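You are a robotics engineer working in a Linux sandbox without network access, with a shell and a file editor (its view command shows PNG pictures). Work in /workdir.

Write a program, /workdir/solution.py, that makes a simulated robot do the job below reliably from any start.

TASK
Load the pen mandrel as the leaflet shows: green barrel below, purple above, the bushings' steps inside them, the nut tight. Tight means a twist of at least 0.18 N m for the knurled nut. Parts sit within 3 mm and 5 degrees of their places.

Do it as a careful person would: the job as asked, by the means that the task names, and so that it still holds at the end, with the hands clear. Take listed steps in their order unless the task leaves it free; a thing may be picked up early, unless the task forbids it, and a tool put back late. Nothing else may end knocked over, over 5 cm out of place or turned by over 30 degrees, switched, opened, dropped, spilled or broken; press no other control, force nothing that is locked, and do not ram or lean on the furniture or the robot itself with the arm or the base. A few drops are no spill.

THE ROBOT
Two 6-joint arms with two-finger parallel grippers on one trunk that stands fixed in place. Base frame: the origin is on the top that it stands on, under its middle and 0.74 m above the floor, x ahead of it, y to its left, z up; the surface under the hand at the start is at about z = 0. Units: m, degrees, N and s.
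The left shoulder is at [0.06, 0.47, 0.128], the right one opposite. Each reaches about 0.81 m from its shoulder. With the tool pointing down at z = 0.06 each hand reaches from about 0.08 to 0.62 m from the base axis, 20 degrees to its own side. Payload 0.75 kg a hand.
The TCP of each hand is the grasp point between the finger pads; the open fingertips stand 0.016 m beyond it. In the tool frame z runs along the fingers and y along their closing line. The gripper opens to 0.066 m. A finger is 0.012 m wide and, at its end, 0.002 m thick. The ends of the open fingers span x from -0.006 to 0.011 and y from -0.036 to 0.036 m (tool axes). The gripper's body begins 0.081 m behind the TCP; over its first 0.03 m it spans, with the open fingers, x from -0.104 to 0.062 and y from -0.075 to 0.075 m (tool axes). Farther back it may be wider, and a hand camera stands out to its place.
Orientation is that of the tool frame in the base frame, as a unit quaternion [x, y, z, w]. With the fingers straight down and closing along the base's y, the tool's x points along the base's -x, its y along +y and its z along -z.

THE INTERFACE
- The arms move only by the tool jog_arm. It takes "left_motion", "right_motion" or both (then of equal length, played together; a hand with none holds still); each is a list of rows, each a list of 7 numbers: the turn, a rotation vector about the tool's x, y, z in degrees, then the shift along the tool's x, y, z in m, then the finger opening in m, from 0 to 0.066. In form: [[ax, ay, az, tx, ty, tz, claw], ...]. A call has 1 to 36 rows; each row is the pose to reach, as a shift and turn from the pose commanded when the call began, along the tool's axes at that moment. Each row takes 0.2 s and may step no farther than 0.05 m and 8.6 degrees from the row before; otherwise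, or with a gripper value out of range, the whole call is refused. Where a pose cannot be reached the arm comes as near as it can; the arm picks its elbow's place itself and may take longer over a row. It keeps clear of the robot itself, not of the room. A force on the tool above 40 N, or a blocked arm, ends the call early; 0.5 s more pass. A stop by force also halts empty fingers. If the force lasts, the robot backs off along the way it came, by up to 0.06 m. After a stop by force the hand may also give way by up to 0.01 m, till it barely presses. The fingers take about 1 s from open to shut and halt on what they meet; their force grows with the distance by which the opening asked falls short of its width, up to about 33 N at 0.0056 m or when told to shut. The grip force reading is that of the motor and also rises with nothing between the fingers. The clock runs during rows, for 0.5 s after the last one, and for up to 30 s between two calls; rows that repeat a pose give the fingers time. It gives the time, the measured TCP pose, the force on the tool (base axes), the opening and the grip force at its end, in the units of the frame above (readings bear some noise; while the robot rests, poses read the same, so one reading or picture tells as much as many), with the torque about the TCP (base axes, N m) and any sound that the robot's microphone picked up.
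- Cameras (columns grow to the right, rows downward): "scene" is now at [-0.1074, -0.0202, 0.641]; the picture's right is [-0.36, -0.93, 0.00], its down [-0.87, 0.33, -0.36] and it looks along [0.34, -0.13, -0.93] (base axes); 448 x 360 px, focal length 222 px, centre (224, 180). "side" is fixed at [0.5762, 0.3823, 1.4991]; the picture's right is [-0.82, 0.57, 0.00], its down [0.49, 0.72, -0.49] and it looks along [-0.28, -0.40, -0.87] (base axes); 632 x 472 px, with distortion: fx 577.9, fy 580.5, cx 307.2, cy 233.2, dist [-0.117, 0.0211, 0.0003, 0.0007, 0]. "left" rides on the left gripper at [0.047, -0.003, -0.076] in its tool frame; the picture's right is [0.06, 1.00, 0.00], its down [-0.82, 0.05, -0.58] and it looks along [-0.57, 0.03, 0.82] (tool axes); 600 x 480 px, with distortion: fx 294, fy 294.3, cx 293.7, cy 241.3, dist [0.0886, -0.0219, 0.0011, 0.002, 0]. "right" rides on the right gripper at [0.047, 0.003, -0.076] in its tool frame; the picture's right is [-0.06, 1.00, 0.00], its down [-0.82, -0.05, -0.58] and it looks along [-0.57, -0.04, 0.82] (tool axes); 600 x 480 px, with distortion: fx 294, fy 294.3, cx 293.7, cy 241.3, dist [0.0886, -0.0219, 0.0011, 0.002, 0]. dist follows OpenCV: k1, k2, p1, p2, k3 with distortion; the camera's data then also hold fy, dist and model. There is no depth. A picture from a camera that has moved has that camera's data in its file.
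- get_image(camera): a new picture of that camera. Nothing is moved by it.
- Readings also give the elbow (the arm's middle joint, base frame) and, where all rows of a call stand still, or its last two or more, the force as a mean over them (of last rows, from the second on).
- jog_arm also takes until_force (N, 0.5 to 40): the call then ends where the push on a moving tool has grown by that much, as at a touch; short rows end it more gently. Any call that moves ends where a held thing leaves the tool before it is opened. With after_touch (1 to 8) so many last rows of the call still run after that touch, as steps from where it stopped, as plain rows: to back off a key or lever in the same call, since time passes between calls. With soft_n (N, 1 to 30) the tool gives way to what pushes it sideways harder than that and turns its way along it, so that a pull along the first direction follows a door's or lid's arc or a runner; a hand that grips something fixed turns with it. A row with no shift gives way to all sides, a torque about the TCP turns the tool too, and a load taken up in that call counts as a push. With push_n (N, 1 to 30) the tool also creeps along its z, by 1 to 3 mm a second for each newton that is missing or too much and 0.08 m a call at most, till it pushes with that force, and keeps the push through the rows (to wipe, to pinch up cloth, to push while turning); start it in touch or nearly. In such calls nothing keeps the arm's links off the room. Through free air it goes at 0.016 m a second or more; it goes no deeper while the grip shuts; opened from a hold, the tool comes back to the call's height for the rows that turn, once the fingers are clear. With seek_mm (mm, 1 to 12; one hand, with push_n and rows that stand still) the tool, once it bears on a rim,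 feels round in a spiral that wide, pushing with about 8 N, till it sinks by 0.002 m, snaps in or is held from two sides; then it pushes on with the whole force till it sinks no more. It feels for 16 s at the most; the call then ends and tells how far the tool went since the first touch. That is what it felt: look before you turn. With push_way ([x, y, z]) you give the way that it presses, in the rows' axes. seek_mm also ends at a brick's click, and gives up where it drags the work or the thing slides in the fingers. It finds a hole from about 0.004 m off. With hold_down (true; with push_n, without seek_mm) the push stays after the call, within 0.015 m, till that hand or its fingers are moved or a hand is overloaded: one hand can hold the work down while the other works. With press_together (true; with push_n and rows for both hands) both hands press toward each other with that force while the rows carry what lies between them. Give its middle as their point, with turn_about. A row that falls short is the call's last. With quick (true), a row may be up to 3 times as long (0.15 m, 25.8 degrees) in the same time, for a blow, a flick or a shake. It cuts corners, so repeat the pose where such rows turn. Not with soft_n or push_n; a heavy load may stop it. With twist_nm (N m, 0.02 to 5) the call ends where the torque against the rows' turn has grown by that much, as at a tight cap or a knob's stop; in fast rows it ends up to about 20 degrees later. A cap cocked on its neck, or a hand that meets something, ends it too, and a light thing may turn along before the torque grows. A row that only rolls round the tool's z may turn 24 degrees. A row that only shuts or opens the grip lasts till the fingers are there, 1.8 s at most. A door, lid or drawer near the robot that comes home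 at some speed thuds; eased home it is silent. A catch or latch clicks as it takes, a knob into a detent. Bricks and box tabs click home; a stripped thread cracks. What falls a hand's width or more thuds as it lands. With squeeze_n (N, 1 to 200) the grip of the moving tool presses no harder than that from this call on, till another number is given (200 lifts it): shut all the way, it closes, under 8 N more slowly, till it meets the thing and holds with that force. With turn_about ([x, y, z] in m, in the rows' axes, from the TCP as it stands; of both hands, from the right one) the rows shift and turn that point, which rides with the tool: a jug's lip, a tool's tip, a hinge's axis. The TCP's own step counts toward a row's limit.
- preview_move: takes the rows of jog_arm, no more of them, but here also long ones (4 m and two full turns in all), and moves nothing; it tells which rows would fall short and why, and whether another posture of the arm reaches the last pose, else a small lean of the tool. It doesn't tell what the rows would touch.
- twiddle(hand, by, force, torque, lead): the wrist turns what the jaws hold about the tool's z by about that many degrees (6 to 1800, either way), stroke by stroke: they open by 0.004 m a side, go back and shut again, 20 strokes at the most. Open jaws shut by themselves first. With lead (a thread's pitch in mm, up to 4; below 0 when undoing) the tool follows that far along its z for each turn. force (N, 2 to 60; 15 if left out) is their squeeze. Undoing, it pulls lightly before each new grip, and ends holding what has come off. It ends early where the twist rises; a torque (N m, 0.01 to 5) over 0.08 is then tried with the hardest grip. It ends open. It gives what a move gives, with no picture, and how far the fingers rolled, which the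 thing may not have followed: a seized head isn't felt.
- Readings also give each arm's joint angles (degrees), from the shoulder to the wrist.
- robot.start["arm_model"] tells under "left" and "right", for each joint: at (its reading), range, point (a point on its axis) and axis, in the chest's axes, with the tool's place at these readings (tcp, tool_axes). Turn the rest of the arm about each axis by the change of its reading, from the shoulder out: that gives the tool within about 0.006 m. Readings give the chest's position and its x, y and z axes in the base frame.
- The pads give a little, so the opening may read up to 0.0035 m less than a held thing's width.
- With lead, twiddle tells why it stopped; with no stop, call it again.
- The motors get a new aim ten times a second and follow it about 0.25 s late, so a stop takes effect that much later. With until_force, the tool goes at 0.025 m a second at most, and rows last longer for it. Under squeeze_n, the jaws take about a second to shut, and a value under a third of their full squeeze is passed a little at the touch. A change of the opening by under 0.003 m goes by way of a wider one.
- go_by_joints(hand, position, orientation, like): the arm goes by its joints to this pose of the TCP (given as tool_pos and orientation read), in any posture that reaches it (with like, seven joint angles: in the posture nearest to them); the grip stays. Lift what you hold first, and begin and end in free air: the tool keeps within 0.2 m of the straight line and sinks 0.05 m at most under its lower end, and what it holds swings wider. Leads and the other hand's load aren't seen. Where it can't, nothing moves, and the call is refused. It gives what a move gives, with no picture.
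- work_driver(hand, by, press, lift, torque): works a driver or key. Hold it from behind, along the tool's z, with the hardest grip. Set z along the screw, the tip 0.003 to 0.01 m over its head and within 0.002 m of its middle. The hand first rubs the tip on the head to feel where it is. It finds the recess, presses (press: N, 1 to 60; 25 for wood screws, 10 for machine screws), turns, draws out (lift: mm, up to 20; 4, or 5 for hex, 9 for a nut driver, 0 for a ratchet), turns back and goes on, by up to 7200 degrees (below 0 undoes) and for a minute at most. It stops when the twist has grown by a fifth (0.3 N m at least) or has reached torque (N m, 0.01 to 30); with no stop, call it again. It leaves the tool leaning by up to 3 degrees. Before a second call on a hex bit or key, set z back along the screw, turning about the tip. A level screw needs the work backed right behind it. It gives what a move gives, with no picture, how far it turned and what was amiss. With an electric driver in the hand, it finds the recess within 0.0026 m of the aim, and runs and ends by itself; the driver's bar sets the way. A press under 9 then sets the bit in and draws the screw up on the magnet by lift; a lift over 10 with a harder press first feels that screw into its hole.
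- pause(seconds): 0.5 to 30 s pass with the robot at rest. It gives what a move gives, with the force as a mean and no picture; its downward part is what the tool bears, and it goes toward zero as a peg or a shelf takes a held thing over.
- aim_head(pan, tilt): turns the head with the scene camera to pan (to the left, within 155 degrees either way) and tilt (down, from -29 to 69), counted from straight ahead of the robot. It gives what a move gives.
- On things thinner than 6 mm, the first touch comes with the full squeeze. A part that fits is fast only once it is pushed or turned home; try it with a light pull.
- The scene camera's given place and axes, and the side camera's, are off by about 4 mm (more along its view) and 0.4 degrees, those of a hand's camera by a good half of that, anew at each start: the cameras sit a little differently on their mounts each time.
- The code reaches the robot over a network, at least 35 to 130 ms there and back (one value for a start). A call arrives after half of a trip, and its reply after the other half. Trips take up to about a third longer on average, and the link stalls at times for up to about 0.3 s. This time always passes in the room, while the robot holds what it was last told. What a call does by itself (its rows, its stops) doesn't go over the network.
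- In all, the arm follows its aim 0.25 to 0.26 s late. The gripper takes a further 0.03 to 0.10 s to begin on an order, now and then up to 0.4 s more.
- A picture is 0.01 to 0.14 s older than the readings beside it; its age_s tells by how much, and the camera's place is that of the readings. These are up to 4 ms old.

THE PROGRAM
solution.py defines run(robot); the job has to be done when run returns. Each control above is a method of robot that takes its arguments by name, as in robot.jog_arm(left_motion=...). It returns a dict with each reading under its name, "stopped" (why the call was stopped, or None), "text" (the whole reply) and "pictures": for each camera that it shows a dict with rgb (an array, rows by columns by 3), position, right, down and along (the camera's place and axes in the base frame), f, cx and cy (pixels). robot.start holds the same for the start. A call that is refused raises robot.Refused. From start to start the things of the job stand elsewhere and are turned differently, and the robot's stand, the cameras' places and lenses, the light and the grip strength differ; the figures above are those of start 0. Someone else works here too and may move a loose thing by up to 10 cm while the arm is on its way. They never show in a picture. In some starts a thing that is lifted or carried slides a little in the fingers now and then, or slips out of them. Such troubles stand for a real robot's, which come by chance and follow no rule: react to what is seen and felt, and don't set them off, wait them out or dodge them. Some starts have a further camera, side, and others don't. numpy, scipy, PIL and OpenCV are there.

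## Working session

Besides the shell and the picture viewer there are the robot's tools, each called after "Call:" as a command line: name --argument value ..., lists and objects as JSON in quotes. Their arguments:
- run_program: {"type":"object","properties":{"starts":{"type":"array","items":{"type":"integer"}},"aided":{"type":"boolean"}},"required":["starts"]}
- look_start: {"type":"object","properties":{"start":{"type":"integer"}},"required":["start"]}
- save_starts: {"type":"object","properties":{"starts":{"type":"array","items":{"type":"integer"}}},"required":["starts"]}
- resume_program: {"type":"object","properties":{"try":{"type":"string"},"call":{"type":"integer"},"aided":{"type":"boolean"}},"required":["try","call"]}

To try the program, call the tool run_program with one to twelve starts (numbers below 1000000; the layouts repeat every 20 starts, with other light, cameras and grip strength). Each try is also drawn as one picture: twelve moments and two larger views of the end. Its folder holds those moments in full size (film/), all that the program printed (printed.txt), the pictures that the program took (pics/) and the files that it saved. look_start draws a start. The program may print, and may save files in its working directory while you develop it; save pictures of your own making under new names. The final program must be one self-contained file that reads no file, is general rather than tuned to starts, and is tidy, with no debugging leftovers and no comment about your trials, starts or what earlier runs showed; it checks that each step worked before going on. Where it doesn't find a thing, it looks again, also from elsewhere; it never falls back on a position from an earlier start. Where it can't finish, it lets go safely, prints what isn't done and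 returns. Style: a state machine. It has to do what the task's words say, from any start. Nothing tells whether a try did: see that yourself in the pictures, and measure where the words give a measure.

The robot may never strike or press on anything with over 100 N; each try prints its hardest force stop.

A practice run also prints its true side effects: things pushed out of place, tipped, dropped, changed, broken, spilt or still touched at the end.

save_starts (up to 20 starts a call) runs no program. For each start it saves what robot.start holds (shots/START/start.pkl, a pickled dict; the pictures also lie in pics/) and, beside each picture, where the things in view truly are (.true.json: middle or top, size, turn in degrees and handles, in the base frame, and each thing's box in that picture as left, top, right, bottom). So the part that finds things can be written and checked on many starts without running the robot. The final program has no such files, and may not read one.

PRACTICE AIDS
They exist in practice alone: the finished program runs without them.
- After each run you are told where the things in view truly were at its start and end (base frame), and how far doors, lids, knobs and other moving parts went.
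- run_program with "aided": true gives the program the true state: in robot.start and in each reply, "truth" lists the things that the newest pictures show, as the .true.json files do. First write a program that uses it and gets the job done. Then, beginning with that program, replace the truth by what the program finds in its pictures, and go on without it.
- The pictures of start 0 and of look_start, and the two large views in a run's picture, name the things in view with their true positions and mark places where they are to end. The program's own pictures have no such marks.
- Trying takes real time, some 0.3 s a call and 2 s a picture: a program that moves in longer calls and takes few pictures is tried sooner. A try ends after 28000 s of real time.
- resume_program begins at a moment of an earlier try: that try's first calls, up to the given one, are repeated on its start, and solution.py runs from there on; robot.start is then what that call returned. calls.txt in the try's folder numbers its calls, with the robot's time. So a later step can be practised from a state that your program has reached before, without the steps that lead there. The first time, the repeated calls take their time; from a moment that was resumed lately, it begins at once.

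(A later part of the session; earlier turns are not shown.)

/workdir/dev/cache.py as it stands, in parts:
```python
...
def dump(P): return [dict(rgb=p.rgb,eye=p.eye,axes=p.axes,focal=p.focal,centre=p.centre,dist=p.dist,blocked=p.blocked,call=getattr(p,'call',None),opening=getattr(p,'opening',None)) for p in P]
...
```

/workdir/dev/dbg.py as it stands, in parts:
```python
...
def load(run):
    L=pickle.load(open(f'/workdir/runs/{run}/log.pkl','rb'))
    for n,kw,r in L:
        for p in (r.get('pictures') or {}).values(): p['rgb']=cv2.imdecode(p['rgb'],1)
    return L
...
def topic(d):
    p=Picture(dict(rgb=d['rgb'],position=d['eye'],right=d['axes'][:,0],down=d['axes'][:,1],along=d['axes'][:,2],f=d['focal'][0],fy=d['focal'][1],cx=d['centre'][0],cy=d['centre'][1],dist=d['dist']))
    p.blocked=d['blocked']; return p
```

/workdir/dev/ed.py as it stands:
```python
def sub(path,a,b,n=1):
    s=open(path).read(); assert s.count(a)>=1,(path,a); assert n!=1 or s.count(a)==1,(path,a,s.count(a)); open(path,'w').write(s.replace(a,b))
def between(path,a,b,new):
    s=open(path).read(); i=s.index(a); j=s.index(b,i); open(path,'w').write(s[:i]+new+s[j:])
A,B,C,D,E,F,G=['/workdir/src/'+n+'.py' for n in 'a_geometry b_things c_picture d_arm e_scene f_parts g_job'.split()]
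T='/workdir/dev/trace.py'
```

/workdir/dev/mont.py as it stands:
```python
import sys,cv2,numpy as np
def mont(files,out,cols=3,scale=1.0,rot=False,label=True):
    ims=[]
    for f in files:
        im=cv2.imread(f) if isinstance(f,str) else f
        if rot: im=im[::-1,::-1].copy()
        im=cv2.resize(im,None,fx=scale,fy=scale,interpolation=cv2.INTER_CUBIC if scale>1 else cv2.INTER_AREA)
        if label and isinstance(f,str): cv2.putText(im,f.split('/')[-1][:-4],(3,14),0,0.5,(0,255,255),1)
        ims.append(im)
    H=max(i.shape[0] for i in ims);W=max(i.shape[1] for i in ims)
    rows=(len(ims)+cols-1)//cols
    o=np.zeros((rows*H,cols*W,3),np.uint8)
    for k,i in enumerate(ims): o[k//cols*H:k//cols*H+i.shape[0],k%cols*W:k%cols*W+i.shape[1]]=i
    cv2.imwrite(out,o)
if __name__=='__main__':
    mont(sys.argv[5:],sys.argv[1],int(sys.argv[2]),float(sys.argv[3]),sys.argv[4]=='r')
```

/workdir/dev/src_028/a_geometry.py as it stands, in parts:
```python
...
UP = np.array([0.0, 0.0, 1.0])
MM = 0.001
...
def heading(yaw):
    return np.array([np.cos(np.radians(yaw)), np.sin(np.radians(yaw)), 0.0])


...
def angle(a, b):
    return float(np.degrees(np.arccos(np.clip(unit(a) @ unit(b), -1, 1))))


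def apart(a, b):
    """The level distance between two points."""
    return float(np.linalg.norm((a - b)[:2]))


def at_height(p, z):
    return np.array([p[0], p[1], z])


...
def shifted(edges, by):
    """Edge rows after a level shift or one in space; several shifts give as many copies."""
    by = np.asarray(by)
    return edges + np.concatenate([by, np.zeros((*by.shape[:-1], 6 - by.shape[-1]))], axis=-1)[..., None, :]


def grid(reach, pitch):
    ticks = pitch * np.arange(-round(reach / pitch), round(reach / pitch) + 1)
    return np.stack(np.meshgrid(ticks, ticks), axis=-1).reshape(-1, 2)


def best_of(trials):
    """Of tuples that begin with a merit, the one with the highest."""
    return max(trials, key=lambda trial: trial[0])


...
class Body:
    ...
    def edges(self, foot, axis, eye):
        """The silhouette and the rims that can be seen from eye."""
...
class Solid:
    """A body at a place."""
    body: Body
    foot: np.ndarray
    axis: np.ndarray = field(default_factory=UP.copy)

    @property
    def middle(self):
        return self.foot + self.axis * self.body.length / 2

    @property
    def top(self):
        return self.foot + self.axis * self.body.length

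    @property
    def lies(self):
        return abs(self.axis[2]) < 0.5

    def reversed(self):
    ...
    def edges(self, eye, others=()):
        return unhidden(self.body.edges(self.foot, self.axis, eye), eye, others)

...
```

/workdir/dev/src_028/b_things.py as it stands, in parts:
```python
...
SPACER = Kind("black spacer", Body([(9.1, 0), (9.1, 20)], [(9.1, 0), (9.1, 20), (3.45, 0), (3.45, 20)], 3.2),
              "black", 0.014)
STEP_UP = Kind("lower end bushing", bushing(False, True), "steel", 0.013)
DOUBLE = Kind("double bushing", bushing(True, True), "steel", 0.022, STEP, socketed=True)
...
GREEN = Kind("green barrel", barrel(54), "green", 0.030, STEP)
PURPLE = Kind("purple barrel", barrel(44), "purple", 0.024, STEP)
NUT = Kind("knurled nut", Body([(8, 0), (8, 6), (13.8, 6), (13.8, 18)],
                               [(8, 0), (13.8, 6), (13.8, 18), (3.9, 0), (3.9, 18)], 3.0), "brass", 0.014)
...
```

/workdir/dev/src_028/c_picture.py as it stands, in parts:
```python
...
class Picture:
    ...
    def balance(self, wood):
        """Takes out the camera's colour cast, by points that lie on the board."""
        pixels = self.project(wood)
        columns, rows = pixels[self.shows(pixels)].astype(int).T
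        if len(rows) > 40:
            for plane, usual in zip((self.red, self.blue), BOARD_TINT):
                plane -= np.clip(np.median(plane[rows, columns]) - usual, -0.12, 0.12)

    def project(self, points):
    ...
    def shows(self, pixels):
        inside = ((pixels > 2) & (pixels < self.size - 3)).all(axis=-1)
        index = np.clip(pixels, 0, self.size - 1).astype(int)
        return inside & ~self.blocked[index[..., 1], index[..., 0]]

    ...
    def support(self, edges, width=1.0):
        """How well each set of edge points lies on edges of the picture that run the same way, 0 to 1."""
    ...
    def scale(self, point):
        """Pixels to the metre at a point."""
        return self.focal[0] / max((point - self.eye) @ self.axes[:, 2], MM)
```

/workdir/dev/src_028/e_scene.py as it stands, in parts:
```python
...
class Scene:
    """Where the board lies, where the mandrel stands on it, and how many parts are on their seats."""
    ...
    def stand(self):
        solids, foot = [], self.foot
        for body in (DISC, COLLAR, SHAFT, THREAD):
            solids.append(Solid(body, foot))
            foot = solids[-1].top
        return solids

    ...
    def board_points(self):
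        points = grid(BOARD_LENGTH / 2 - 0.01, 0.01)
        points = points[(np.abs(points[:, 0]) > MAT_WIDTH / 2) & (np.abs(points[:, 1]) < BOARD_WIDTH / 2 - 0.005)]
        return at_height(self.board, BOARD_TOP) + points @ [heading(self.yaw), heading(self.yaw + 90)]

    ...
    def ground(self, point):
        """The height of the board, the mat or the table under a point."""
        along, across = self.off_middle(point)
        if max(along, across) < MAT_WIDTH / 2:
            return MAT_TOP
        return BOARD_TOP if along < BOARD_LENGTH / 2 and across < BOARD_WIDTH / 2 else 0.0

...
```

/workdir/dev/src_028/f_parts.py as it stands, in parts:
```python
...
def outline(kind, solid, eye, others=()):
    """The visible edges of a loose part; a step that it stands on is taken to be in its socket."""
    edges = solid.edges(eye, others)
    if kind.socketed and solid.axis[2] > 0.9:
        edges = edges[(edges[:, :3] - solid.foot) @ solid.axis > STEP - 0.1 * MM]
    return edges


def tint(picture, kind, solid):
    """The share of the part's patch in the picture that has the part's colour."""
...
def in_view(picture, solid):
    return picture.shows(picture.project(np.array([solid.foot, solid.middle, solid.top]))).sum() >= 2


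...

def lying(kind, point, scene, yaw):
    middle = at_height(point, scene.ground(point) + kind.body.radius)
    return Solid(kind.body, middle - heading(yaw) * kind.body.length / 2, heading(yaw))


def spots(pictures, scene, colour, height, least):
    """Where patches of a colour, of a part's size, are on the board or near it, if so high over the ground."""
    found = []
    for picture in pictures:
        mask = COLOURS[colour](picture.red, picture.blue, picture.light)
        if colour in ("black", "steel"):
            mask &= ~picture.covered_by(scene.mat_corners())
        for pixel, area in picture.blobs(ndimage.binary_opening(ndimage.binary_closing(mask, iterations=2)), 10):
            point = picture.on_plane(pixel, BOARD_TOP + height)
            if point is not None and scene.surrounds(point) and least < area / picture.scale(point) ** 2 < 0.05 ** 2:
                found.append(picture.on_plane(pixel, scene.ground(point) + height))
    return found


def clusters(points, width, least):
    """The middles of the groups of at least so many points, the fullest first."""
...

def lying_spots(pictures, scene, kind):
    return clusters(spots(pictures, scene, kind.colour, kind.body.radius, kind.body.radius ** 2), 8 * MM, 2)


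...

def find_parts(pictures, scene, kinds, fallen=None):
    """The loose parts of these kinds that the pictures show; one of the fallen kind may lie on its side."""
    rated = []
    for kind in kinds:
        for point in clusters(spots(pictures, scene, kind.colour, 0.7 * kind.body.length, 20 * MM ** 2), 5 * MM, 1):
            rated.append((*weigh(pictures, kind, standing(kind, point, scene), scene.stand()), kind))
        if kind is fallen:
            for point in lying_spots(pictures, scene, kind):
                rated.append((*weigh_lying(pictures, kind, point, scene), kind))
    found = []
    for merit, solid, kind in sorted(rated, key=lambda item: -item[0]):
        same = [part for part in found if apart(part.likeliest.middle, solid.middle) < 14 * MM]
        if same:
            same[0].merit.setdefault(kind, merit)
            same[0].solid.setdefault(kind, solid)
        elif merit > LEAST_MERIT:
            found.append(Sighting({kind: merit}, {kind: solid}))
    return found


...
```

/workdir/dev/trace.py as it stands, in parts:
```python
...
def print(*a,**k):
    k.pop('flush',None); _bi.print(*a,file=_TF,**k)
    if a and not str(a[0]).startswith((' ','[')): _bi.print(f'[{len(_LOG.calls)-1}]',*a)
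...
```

View /tmp/m.jpg

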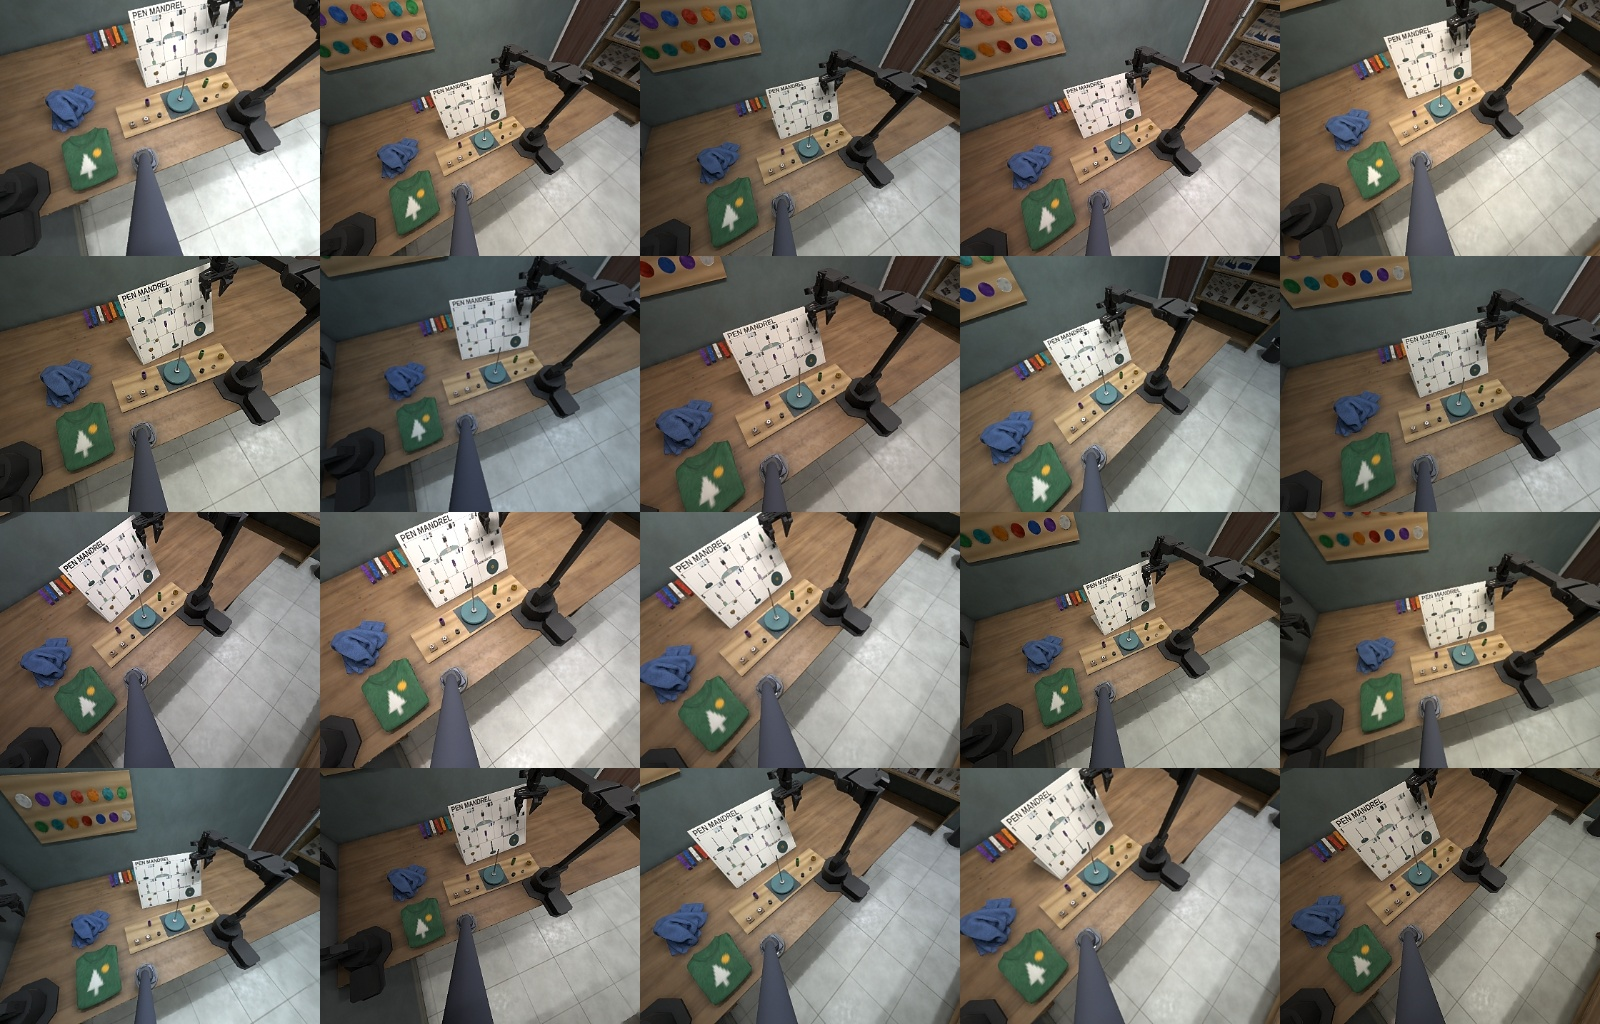

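```bash
cd /workdir
cat > dev/setlib.py <<'E'
from dbg import *
import time
def unpack(d,sc):
    d=dict(d,rgb=cv2.imdecode(d['rgb'],1),blocked=np.unpackbits(d['blocked']).reshape(480,600)>0)
    p=topic(d); p.balance(sc.board_points()); return p
KIND={'bla':SPACER,'end':STEP_UP,'dou':DOUBLE,'gre':GREEN,'pur':PURPLE,'knu':NUT}
def sets(run='031',which=None):
    for r in sorted(glob.glob(f'/workdir/runs/{run}_*')):
        if which and int(r[-3:]) not in which: continue
        d=pickle.load(open(r+'/set.pkl','rb')); sc=Scene(*d['scene'])
        yield int(r[-3:]),sc,[unpack(p,sc) for p in d['far']],[(KIND[t['name'][:3]],t,p,{k:unpack(v,sc) for k,v in V.items()}) for t,p,V in d['parts'] if p[2]>-.1],d
def crop(pic,p,solid=None,mm=32,out=150):
    h=mm*MM*pic.scale(p); c=pic.project(p); s=out/2/h
    M=np.array([[s,0,out/2-s*c[0]],[0,s,out/2-s*c[1]]])
    im=cv2.warpAffine((255*(pic.rgb[...,::-1]/255.)**.8).astype(np.uint8),M,(out,out),flags=cv2.INTER_CUBIC)
    if solid is not None:
        for u in pic.project(solid.edges(pic.eye)[:,:3])*s+M[:,2]: cv2.circle(im,(int(u[0]*16),int(u[1]*16)),8,(0,0,255),-1,cv2.LINE_AA,4)
    return im[::-1,::-1].copy()
def sheet(ims,cols,path='/tmp/m.jpg'):
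    ims=list(ims)+[ims[0]*0]*(-len(ims)%cols)
    cv2.imwrite(path,np.vstack([np.hstack(ims[i:i+cols]) for i in range(0,len(ims),cols)]),[1,92])
def label(im,t): cv2.putText(im,t,(2,12),0,.42,(255,255,255),1,cv2.LINE_AA); return im
E
cd dev && python - <<'E'
from setlib import *
ims=[]
for s,sc,far,parts,d in sets(which=[209,210,211,213,215]):
    if s==209: print(d['start']['arm_model']['right']['range'], parts[2][1])
    for kind,t,p,V in parts:
        if kind.colour!='steel' : continue
        P=sorted([q for q in far if q.shows(q.project(p))],key=lambda q:np.linalg.norm(q.eye-p))
        n=len(P); P=P[:3]+list(V.values())[:2]
        row=[crop(q,p) for q in P]; row+=[row[0]*0]*(5-len(row)); label(row[0],f"{s} {t['name'][:3]} t{t['tilt']} n{n}"); ims+=row
sheet(ims,10)
L=load('031_start211')
import collections
print(collections.Counter(r['text'][:150] for n,kw,r in L if n=='preview_move').most_common(8))
E
```

```text
[[-175.0, 175.0], [-104.0, 70.0], [0.0, 0.0], [2.0, 178.0], [-175.0, 175.0], [-105.0, 126.0], [-175.0, 175.0]] {'name': 'end bushing', 'centre': [0.138, -0.134, 0.022], 'size': [0.016, 0.015, 0.021], 'yaw': -168.0, 'tilt': 90, 'foot_top_z': [0.012, 0.032]}
[('every row is in reach', 82), ("right hand would fall short: row 11, 12 (row 11: the arm would meet the robot's body; short by 0.022 m and 0.0 degrees; no clear posture reaches the l", 6), ("right hand would fall short: row 9, 10 (row 9: the arm would meet the robot's body; short by 0.009 m and 0.0 degrees; no clear posture reaches the las", 4), ("right hand would fall short: row 9, 10 (row 9: the arm would meet the robot's body; short by 0.02 m and 0.0 degrees; no clear posture reaches the last", 3), ("right hand would fall short: row 9, 10 (row 9: the arm would meet the robot's body; short by 0.028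 m and 0.0 degrees; no clear posture reaches the las", 3), ("right hand would fall short: row 9, 10 (row 9: the arm would meet the robot's body; short by 0.015 m and 0.0 degrees; no clear posture reaches the las", 3), ("right hand would fall short: row 9, 10 (row 9: the arm would meet the robot's body; short by 0.025 m and 0.0 degrees; no clear posture reaches the las", 3), ("right hand would fall short: row 11, 12 (row 11: the arm would meet the robot's body; short by 0.018 m and 0.0 degrees; no clear posture reaches the l", 3)]
```

View /tmp/m.jpg

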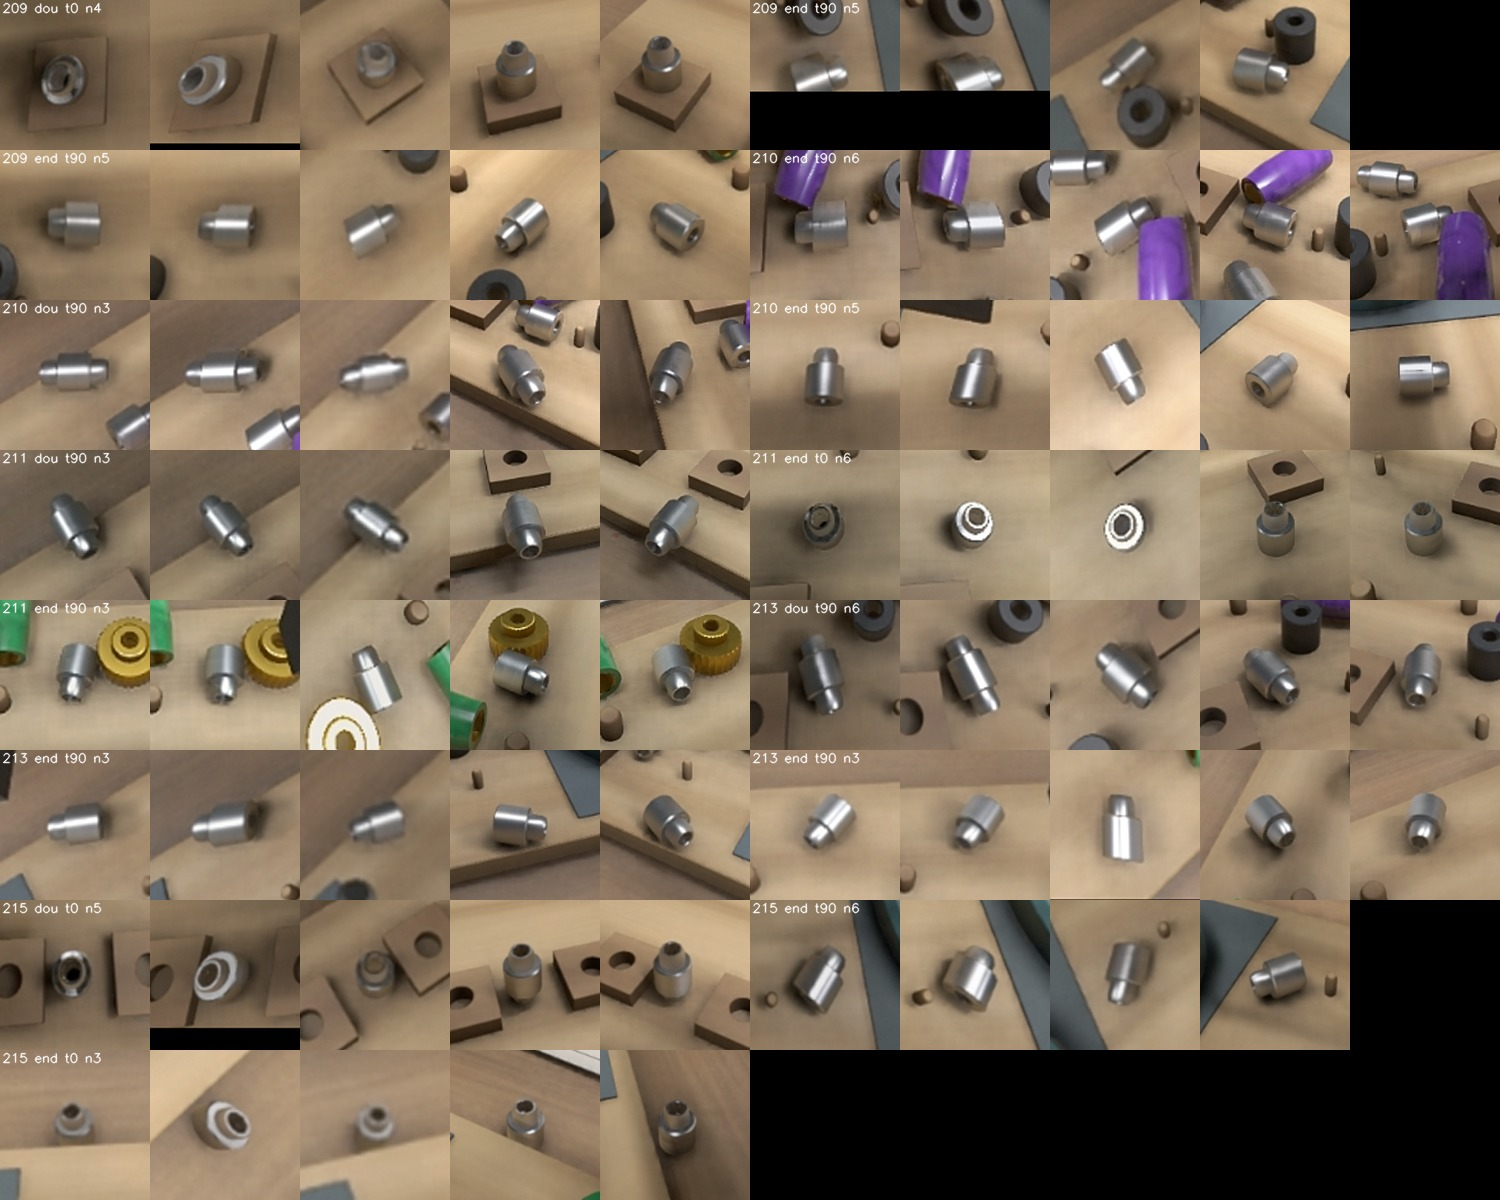

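```bash
cd /workdir && rm -rf dev/src_029 && cp -r src dev/src_029 && cd dev && python - <<'E'
from ed import *
sub(A,'''    @property
    def lies(self):
        return abs(self.axis[2]) < 0.5
''','''    @property
    def lies(self):
        """Whether it is on its side or leans on something."""
        return abs(self.axis[2]) < 0.98
''')
between(F,'def lying(kind','def spots(','''def resting(kind, point, scene, yaw, tilt):
    """The part with its middle over a point, its top tilted toward yaw, and its lowest edge on the ground."""
    body, sin, cos = kind.body, np.sin(np.radians(tilt)), np.cos(np.radians(tilt))
    axis = heading(yaw) * sin + UP * cos
    height = (body.radii * abs(sin) + (body.length / 2 - body.heights) * cos).max()
    return Solid(body, at_height(point, scene.ground(point) + height) - axis * body.length / 2, axis)


''')
between(F,'def lying_spots(','def find_parts(','''def stray_spots(pictures, scene, kind):
    return clusters(spots(pictures, scene, kind.colour, 1.4 * kind.body.radius, 0.6 * kind.body.radius ** 2), 10 * MM, 2)


def weigh(pictures, kind, solid, others, rises=(0,)):
    """How well the nearest pictures together support a guess, and the place near it, so much higher, where they do."""
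    pitch = 0.75 * MM
    shifts, votes, weights = grid(12 * pitch, pitch), [], []
    pictures = [picture for picture in pictures if in_view(picture, solid)]
    pictures = sorted(pictures, key=lambda picture: np.linalg.norm(picture.eye - solid.middle))[:4]
    for picture in pictures:
        edges, ray = outline(kind, solid, picture.eye, others), solid.middle - picture.eye
        if len(edges) > 20:
            merit = picture.support(shifted(edges[::len(edges) // 100 + 1], shifts)).reshape(25, 25)
            merit = 0.4 * merit + 0.6 * ndimage.maximum_filter(merit, 3)
            votes.append([ndimage.shift(merit, ray[1::-1] / ray[2] * rise / pitch, order=1).ravel() for rise in rises])
            weights.append(picture.scale(solid.middle))
    if not votes:
        return 0.0, solid
    merit = np.average(votes, axis=0, weights=weights)
    level, place = np.unravel_index(merit.argmax(), merit.shape)
    solid = Solid(solid.body, solid.foot + [*shifts[place], rises[level]], solid.axis)
    colour = np.mean([tint(picture, kind, solid) for picture in pictures])
    return merit.max() * min(1.0, 0.5 + colour / 0.5) * (1.0 if len(votes) > 1 else 0.8), solid


def weigh_fallen(pictures, kind, point, scene):
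    """How well the pictures support a part that has come to rest anyhow near a point, and how it then rests."""
    def rate(point, yaw, tilt):
        guess = resting(kind, point, scene, yaw, tilt)
        merit, solid = weigh(pictures, kind, guess, scene.stand(), np.arange(-14, 15) * MM)
        return merit + 0.03 * (tilt % 90 == 0), solid, yaw, tilt

    guesses = [(0, 0), *product(range(0, 360, 40), (30, 150)), *product(range(0, 360, 20), (60, 90, 120)), (0, 180)]
    trials = [rate(point, yaw, tilt) for yaw, tilt in guesses if tilt <= 90 or not kind.reversible]
    for kept, step in ((5, 10), (2, 5), (1, 2.5)):
        trials = [best_of(rate(solid.middle, yaw + more_yaw, tilt + more_tilt) for more_yaw, more_tilt in grid(step, step))
                  for _, solid, yaw, tilt in sorted(trials, key=lambda trial: -trial[0])[:kept]]
    return trials[0][:2]


''')
E
cat > f1.py <<'E'
from setlib import *
import os
which=[int(a) for a in sys.argv[2:]]; mode=sys.argv[1]
out=[]
for s,sc,far,parts,d in sets(which=which):
    sp={}
    for kind,t,p,V in parts:
        if kind not in sp: sp[kind]=stray_spots(far,sc,kind)
        q=min(sp[kind],key=lambda q:apart(q,p)) if sp[kind] else p+1
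        miss=apart(q,p)>.02
        if miss: q=p+[.003,-.003,0]
        P=far+(list(V.values()) if mode=='close' else [])
        t0=time.time(); m,so=weigh_fallen(P,kind,q,sc); dt=time.time()-t0
        tilt=angle(so.axis,UP); e=abs(tilt-t['tilt'])
        if kind.reversible: e=min(e,abs(180-tilt-t['tilt']))
        bad=e>12 or np.linalg.norm(so.middle-p)>.004
        print(s,f"{t['name'][:3]} t{t['tilt']:<3} v{len(V)} n{len(sp[kind])} spot {'MISS' if miss else round(apart(q,p)*1e3)} m {m:.2f} tilt {tilt:.0f} d",((so.middle-p)*1e3).round(1),f'{dt:.0f}s','BAD' if bad else '',flush=True)
        N=sorted([x for x in P if x.shows(x.project(p))],key=lambda x:np.linalg.norm(x.eye-p))[:2]
        out+=[label(crop(x,p,so,36,130),f"{s} t{t['tilt']} {m:.2f}{' BAD' if bad else ''}") for x in N]
pickle.dump(out,open(f'/tmp/f1_{which[0]}.pkl','wb'))
E
export OMP_NUM_THREADS=1 OPENBLAS_NUM_THREADS=1; (python f1.py close 208 209 210 211 212 > /tmp/o1 2>&1 & python f1.py close 213 214 215 216 217 > /tmp/o2 2>&1; wait); cat /tmp/o1 /tmp/o2
```

```text
208 end t180 v4 n10 spot 5 m 0.34 tilt 35 d [-5.6  1.5 -1. ] 9s BAD
208 dou t0   v3 n10 spot 2 m 0.64 tilt 0 d [0.7 1.6 0. ] 7s 
208 bla t0   v2 n10 spot 1 m 0.79 tilt 0 d [0.1 0.6 0. ] 8s 
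208 pur t90  v0 n1 spot 4 m 0.72 tilt 90 d [-0.4 -0.5  0.2] 6s 
208 end t90  v0 n10 spot 3 m 0.48 tilt 120 d [-5.5 -9.4  5. ] 7s BAD
208 bla t90  v1 n10 spot 2 m 0.72 tilt 90 d [ 0.1 -0.3  1.1] 8s 
208 gre t0   v5 n1 spot 8 m 0.74 tilt 0 d [0.5 0.2 0. ] 7s 
208 knu t0   v3 n1 spot 4 m 0.71 tilt 0 d [ 0.2 -0.7  0. ] 9s 
209 dou t0   v6 n10 spot 9 m 0.39 tilt 0 d [-3.1  2.5  5. ] 8s BAD
209 pur t90  v2 n1 spot 2 m 0.64 tilt 90 d [-1.5  1.6  2.2] 8s 
209 end t90  v1 n10 spot 1 m 0.44 tilt 90 d [ 1.8 -0.9  2.7] 9s 
209 bla t0   v3 n10 spot 8 m 0.74 tilt 0 d [-2.   2.7  2. ] 9s 
209 bla t0   v6 n10 spot 1 m 0.67 tilt 0 d [ 0.1  1.6 -1. ] 10s 
209 gre t90  v2 n1 spot 1 m 0.64 tilt 90 d [-0.1  0.1  0.2] 9s 
209 end t90  v4 n10 spot 2 m 0.49 tilt 90 d [ 2.   0.6 -2.3] 9s 
209 knu t12  v1 n1 spot 5 m 0.73 tilt 13 d [-0.3 -0.   0.5] 7s 
210 pur t90  v4 n1 spot 1 m 0.68 tilt 90 d [-0.5  1.9  0.2] 8s 
210 end t90  v3 n10 spot 0 m 0.47 tilt 90 d [-0.7  2.   0.7] 10s 
210 dou t90  v4 n10 spot 2 m 0.54 tilt 90 d [-0.7  1.6  0.7] 9s 
210 bla t0   v1 n9 spot 1 m 0.78 tilt 0 d [-0.9  0.8  0. ] 9s 
210 end t90  v4 n10 spot 2 m 0.62 tilt 90 d [-0.1  0.5 -0.3] 7s 
210 bla t0   v3 n9 spot 1 m 0.82 tilt 0 d [-0.5  0.5  0. ] 10s 
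210 gre t90  v1 n1 spot 1 m 0.65 tilt 90 d [ 0.8 -0.3  0.2] 9s 
210 knu t180 v5 n0 spot MISS m 0.71 tilt 180 d [0. 0. 0.] 12s 
211 dou t90  v6 n10 spot 1 m 0.54 tilt 90 d [ 0.7  0.5 -0.3] 9s 
211 end t0   v2 n10 spot 1 m 0.65 tilt 0 d [ 0.5  0.  -0.5] 10s 
211 pur t90  v0 n1 spot 2 m 0.74 tilt 90 d [0.4 0.9 0.2] 9s 
211 bla t90  v1 n10 spot 2 m 0.69 tilt 90 d [0.3 0.6 0.1] 11s 
211 bla t0   v4 n10 spot 0 m 0.86 tilt 0 d [ 0.9 -0.4 -1. ] 11s 
211 gre t90  v2 n1 spot 1 m 0.71 tilt 90 d [ 0.4 -1.3  0.2] 8s 
211 end t90  v6 n10 spot 1 m 0.50 tilt 90 d [ 0.8 -0.9 -0.3] 7s 
211 knu t180 v3 n1 spot 7 m 0.71 tilt 180 d [ 1.1 -1.6  0. ] 8s 
212 dou t90  v2 n10 spot 1 m 0.43 tilt 90 d [ 1.9 -1.5 -0.3] 6s 
212 end t90  v3 n10 spot 1 m 0.50 tilt 90 d [ 0.5  0.9 -0.3] 8s 
212 bla t0   v3 n11 spot 1 m 0.77 tilt 0 d [-0.1  1.6  0. ] 9s 
212 pur t90  v2 n1 spot 0 m 0.68 tilt 90 d [0.1 1.1 0.2] 7s 
212 end t8   v3 n10 spot 2 m 0.51 tilt 0 d [ 0.5 -0.1 -0.5] 7s 
212 gre t0   v5 n2 spot 4 m 0.75 tilt 0 d [-0.1  0.3  0. ] 7s 
212 bla t0   v3 n11 spot 1 m 0.82 tilt 0 d [-0.3 -0.4  0. ] 8s 
212 knu t90  v4 n1 spot 3 m 0.69 tilt 90 d [-0.8 -0.9  0.8] 8s 
213 dou t90  v4 n11 spot 1 m 0.53 tilt 90 d [ 0.3  1.3 -0.3] 8s 
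213 bla t180 v2 n10 spot 1 m 0.71 tilt 0 d [ 0.7 -0.1  0. ] 9s 
213 pur t90  v1 n1 spot 2 m 0.66 tilt 90 d [0.4 0.1 0.2] 7s 
213 end t90  v4 n11 spot 1 m 0.56 tilt 90 d [-0.   1.2 -0.3] 7s 
213 bla t90  v4 n10 spot 0 m 0.71 tilt 90 d [ 0.2 -0.8  0.1] 8s 
213 gre t90  v2 n1 spot 1 m 0.66 tilt 90 d [-0.2 -1.3  0.2] 6s 
213 end t90  v5 n11 spot 2 m 0.54 tilt 90 d [ 1.1 -0.2 -0.3] 7s 
213 knu t0   v2 n1 spot 4 m 0.76 tilt 0 d [ 0.2 -1.1  1. ] 9s 
214 dou t90  v6 n9 spot 3 m 0.51 tilt 90 d [-0.1  1.2 -0.3] 8s 
214 end t0   v3 n9 spot 1 m 0.64 tilt 0 d [ 0.4  0.9 -0.5] 9s 
214 bla t90  v2 n10 spot 1 m 0.71 tilt 90 d [-0.3  0.6  0.1] 10s 
214 pur t90  v0 n2 spot 1 m 0.73 tilt 90 d [0.8 0.2 0.2] 7s 
214 bla t0   v3 n10 spot 1 m 0.82 tilt 0 d [-0.2  0.7 -1. ] 9s 
214 end t0   v1 n9 spot 1 m 0.73 tilt 0 d [-0.5  0.2 -0.5] 9s 
214 gre t90  v2 n1 spot 2 m 0.71 tilt 90 d [ 0.8 -0.5  0.2] 8s 
214 knu t46  v4 n1 spot 3 m 0.66 tilt 48 d [0.2 0.4 0.2] 10s 
215 dou t0   v6 n10 spot 2 m 0.59 tilt 0 d [0.3 0.8 0. ] 8s 
215 pur t90  v0 n2 spot 3 m 0.73 tilt 90 d [0.2 0.2 0.2] 7s 
215 end t90  v1 n10 spot 1 m 0.48 tilt 90 d [-0.1  0.4 -1.3] 10s 
215 bla t0   v3 n9 spot 0 m 0.71 tilt 0 d [ 0.7  0.9 -1. ] 10s 
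215 end t0   v2 n10 spot 1 m 0.52 tilt 0 d [ 0.6  0.1 -0.5] 8s 
215 gre t0   v5 n0 spot MISS m 0.79 tilt 0 d [0.8 0.  0. ] 8s 
215 knu t0   v3 n1 spot 4 m 0.69 tilt 0 d [-0.  -0.6  0. ] 11s 
216 end t90  v4 n10 spot 1 m 0.45 tilt 90 d [-0.1  1.1 -0.3] 10s 
216 dou t0   v4 n10 spot 1 m 0.55 tilt 0 d [-0.1  1.9  1. ] 9s 
216 pur t90  v2 n1 spot 1 m 0.66 tilt 90 d [0.2 0.6 0.2] 9s 
216 bla t0   v3 n9 spot 1 m 0.75 tilt 0 d [0.8 1.4 0. ] 12s 
216 end t0   v0 n10 spot MISS m 0.59 tilt 0 d [ 0.   0.  -0.5] 7s 
216 gre t90  v2 n1 spot 0 m 0.69 tilt 90 d [ 1.  -0.2  0.2] 9s 
216 bla t90  v1 n9 spot 1 m 0.72 tilt 90 d [-0.4 -0.5  0.1] 10s 
216 knu t0   v2 n1 spot 4 m 0.36 tilt 0 d [ 0.4 -0.6  0. ] 8s 
217 pur t90  v5 n1 spot 2 m 0.66 tilt 90 d [-0.5  0.7  0.2] 7s 
217 end t90  v2 n10 spot 1 m 0.47 tilt 90 d [-0.3  0.5 -0.3] 7s 
217 dou t90  v3 n10 spot 0 m 0.48 tilt 90 d [-0.4  1.  -0.3] 7s 
217 bla t90  v1 n12 spot 4 m 0.65 tilt 90 d [-1.3 -0.2  0.1] 9s 
217 end t90  v3 n10 spot 3 m 0.53 tilt 90 d [-0.7  0.3 -0.3] 7s 
217 bla t90  v0 n12 spot 2 m 0.70 tilt 90 d [-0.9  0.3  0.1] 8s 
217 gre t90  v5 n1 spot 1 m 0.67 tilt 90 d [-1.  -0.3  0.2] 7s 
217 knu t180 v3 n0 spot MISS m 0.69 tilt 180 d [ 0.  -0.8  0. ] 8s 
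```

```bash
cd /workdir/dev && python - <<'E'
from setlib import *
L=load('031_start216'); last=None
for k,(n,kw,r) in enumerate(L):
    for t in r.get('truth') or []:
        if 'nut' in t['name'] and (last is None or np.linalg.norm(np.array(t['centre'])-last)>.003):
            last=np.array(t['centre']); print(k,n,t['centre'],t['yaw'],t.get('tilt'),[x[2].get('right_tool_pos') for x in L[max(k-4,0):k+1] if x[2].get('right_tool_pos')])
E
cat > f2.py <<'E'
from setlib import *
which=[int(a) for a in sys.argv[1:]]; out=[]
for s,sc,far,parts,d in sets(which=which):
    for kind in (STEP_UP,SPACER):
        o=[]
        pts=spots(far,sc,kind.colour,1.4*kind.body.radius,.6*kind.body.radius**2)
        for q in clusters(pts,.01,1):
            if min(apart(q,p) for _,_,p,_ in parts)<.02: continue
            n=sum(apart(q,x)<.01 for x in pts)
            m,so=weigh_fallen(far,kind,q,sc); o.append(f'({q[0]:.2f},{q[1]:.2f})x{n}:{m:.2f}')
            N=sorted([x for x in far if in_view(x,so)],key=lambda x:np.linalg.norm(x.eye-q))[:1]
            if m>.3: out+=[label(crop(x,so.middle,so,50,130),f"{s} {kind.name[:3]} x{n} {m:.2f}") for x in N]
        print(s,kind.name[:5],*o,flush=True)
pickle.dump(out,open(f'/tmp/f2_{which[0]}.pkl','wb'))
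E
export OMP_NUM_THREADS=1 OPENBLAS_NUM_THREADS=1; (python f2.py 208 209 210 > /tmp/o1 2>&1 & python f2.py 213 215 217 > /tmp/o2 2>&1; wait); cat /tmp/o1 /tmp/o2; python -c "
from setlib import *
sheet(pickle.load(open('/tmp/f2_208.pkl','rb'))+pickle.load(open('/tmp/f2_213.pkl','rb')),10)"
```

```text
0 start [0.2, -0.46, 0.023] -90.0 0 [[0.3949, -0.4705, 0.2033]]
260 jog_arm [0.199, -0.458, 0.042] -91.0 0 [[0.1996, -0.4612, 0.0353], [0.2015, -0.4603, 0.0356], [0.2015, -0.4605, 0.0357], [0.2013, -0.4607, 0.0357], [0.2003, -0.4598, 0.0542]]
261 jog_arm [0.211, -0.457, 0.023] -93.0 0 [[0.2015, -0.4603, 0.0356], [0.2015, -0.4605, 0.0357], [0.2013, -0.4607, 0.0357], [0.2003, -0.4598, 0.0542], [0.2157, -0.4585, 0.2076]]
385 jog_arm [0.233, -0.41, 0.023] -91.0 0 [[0.2245, -0.409, 0.2879], [0.2336, -0.4211, 0.1015], [0.2353, -0.4212, 0.0828]]
386 get_image [0.239, -0.399, 0.023] -91.0 0 [[0.2245, -0.409, 0.2879], [0.2336, -0.4211, 0.1015], [0.2353, -0.4212, 0.0828]]
Still running in the background as job /tmp/bash_jobs.1000/cca47d1cd4b9 (pid 2960).
```

View /tmp/m.jpg

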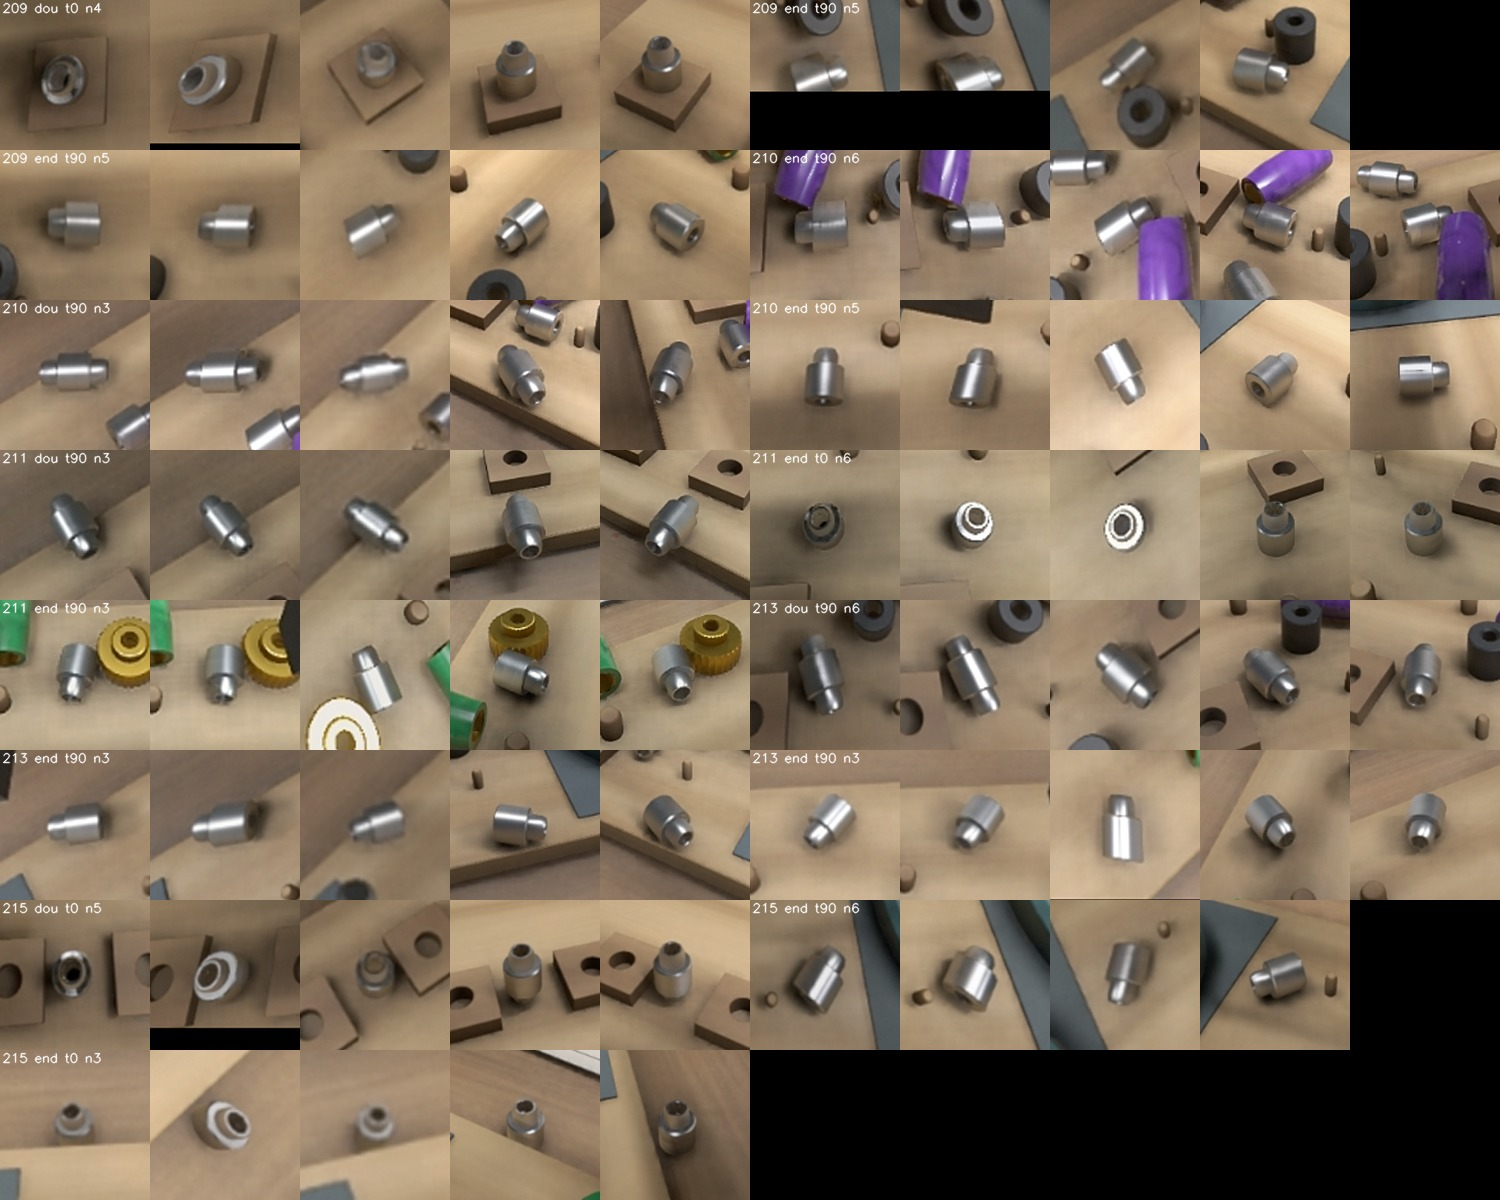

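```bash
cat /tmp/o1 /tmp/o2 | cut -c1-1500; kill -- -$(cat /tmp/bash_jobs.1000/cca47d1cd4b9/pid)
```

```text
208 lower (0.15,-0.29)x8:0.41 (0.15,-0.17)x5:0.36 (0.26,-0.18)x5:0.32 (0.14,-0.52)x2:0.34 (0.15,-0.19)x2:0.57 (0.09,-0.48)x1:0.23 (0.08,-0.45)x1:0.18 (0.24,-0.18)x1:0.40 (0.14,-0.51)x1:0.32 (0.35,-0.29)x1:0.43 (0.33,-0.29)x1:0.46 (0.34,-0.22)x1:0.42 (0.12,-0.53)x1:0.25
208 black (0.15,-0.29)x7:0.35 (0.15,-0.17)x4:0.35 (0.24,-0.18)x3:0.32 (0.35,-0.30)x2:0.52 (0.03,-0.02)x2:0.44 (0.30,-0.25)x1:0.36 (0.15,-0.27)x1:0.27 (0.23,-0.30)x1:0.46 (0.14,-0.51)x1:0.30 (0.24,-0.16)x1:0.30 (0.14,-0.52)x1:0.36 (0.34,-0.28)x1:0.53 (0.16,-0.18)x1:0.00
209 lower (0.14,-0.29)x7:0.39 (0.14,-0.17)x5:0.31 (0.25,-0.18)x5:0.29 (0.25,-0.29)x4:0.34 (0.13,-0.51)x2:0.29 (0.30,-0.26)x1:0.32 (0.24,-0.18)x1:0.42 (0.13,-0.53)x1:0.33 (0.24,-0.29)x1:0.00 (0.33,-0.29)x1:0.50 (0.14,-0.30)x3:0.27 (0.33,-0.22)x1:0.52
209 black (0.14,-0.29)x6:0.18 (0.14,-0.17)x5:0.34 (0.25,-0.18)x4:0.31 (0.24,-0.29)x4:0.37 (0.33,-0.13)x3:0.53 (0.11,-0.32)x1:0.17 (0.29,-0.25)x1:0.38 (0.34,-0.26)x1:0.51 (0.16,-0.06)x1:0.25 (0.23,-0.18)x2:0.27 (0.34,-0.07)x1:0.24 (0.23,-0.31)x1:0.32 (0.14,-0.51)x1:0.36 (0.23,-0.16)x1:0.28 (0.35,-0.25)x1:0.51 (0.36,-0.39)x1:0.26 (0.13,-0.53)x1:0.36 (0.14,-0.30)x3:0.30 (0.03,-0.01)x1:0.45
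210 lower (0.15,-0.28)x7:0.44 (0.14,-0.17)x5:0.33 (0.25,-0.17)x4:0.32 (0.25,-0.28)x4:0.39 (0.24,-0.27)x2:0.36 (0.11,-0.48)x1:0.35 (0.04,-0.43)x1:0.24 (0.15,-0.27)x1:0.50 (0.15,-0.50)x1:0.32 (0.15,-0.18)x1:0.60 (0.15,-0.52)x1:0.36 (0.34,-0.27)x1:0.46 (0.33,-0.21)x1:0.58 (0.10,-0.40)x1:0.40
213 lower (0.15,-0.28)x7:0.42 (0.26,-0.17)x6:0.31 (0.15,-0.17)x5:0.33 (0.25,-0.29)x5:0.36 (0.15,-0.51)x2:0.29 (0.15,-0.18)x2:0.42 (0.25,-0.27)x2:0.31 (0.24,-0.17)x1:0.43 (0.15,-0.27)x1:0.41 (0.26,-0.12)x1:0.17 (0.15,-0.52)x1:0.36 (0.34,-0.27)x1:0.54 (0.33,-0.21)x1:0.45
213 black (0.15,-0.29)x7:0.43 (0.26,-0.18)x6:0.33 (0.15,-0.17)x5:0.35 (0.25,-0.28)x5:0.38 (0.33,-0.18)x4:0.54 (0.33,-0.11)x2:0.37 (0.12,-0.25)x1:0.30 (0.12,-0.31)x1:0.20 (0.12,-0.34)x1:0.23 (0.30,-0.26)x1:0.29 (0.36,-0.30)x1:0.52 (0.25,-0.27)x3:0.27 (0.38,-0.09)x1:0.30 (0.16,-0.06)x1:0.30 (0.24,-0.17)x1:0.36 (0.15,-0.27)x1:0.27 (0.24,-0.31)x1:0.47 (0.15,-0.51)x1:0.28 (0.15,-0.19)x1:0.40 (0.24,-0.14)x1:0.21 (0.37,-0.30)x1:0.52 (0.15,-0.52)x1:0.34 (0.30,0.17)x1:0.03
215 lower (0.15,-0.29)x7:0.42 (0.15,-0.17)x5:0.34 (0.26,-0.18)x4:0.32 (0.26,-0.29)x4:0.38 (0.25,-0.28)x2:0.54 (0.10,-0.50)x1:0.34 (0.08,-0.45)x1:0.15 (0.09,-0.45)x1:0.29 (0.11,-0.48)x1:0.34 (0.31,-0.26)x1:0.30 (0.05,-0.44)x1:0.19 (0.15,-0.51)x1:0.36 (0.14,-0.52)x1:0.36 (0.35,-0.29)x1:0.55 (0.12,-0.53)x1:0.35 (0.10,-0.40)x1:0.40
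215 black (0.15,-0.29)x7:0.44 (0.15,-0.17)x5:0.32 (0.25,-0.28)x5:0.42 (0.25,-0.18)x3:0.35 (0.38,-0.14)x3:0.55 (0.12,-0.25)x1:0.30 (0.30,-0.25)x1:0.39 (0.37,-0.27)x1:0.51 (0.03,-0.02)x1:0.37 (0.15,-0.27)x1:0.25 (0.23,-0.30)x1:0.38 (0.15,-0.51)x1:0.33 (0.23,-0.16)x1:0.29 (0.38,-0.26)x1:0.51 (0.14,-0.52)x1:0.36 (0.03,-0.01)x1:0.43
217 lower (0.16,-0.29)x7:0.42 (0.26,-0.17)x6:0.32 (0.26,-0.29)x5:0.35 (0.16,-0.18)x2:0.53 (0.12,-0.48)x1:0.33 (0.32,-0.27)x1:0.14 (0.26,-0.27)x2:0.44 (0.25,-0.18)x1:0.40 (0.16,-0.27)x1:0.43 (0.16,-0.50)x1:0.29 (0.15,-0.52)x1:0.36 (0.36,-0.29)x1:0.43
```

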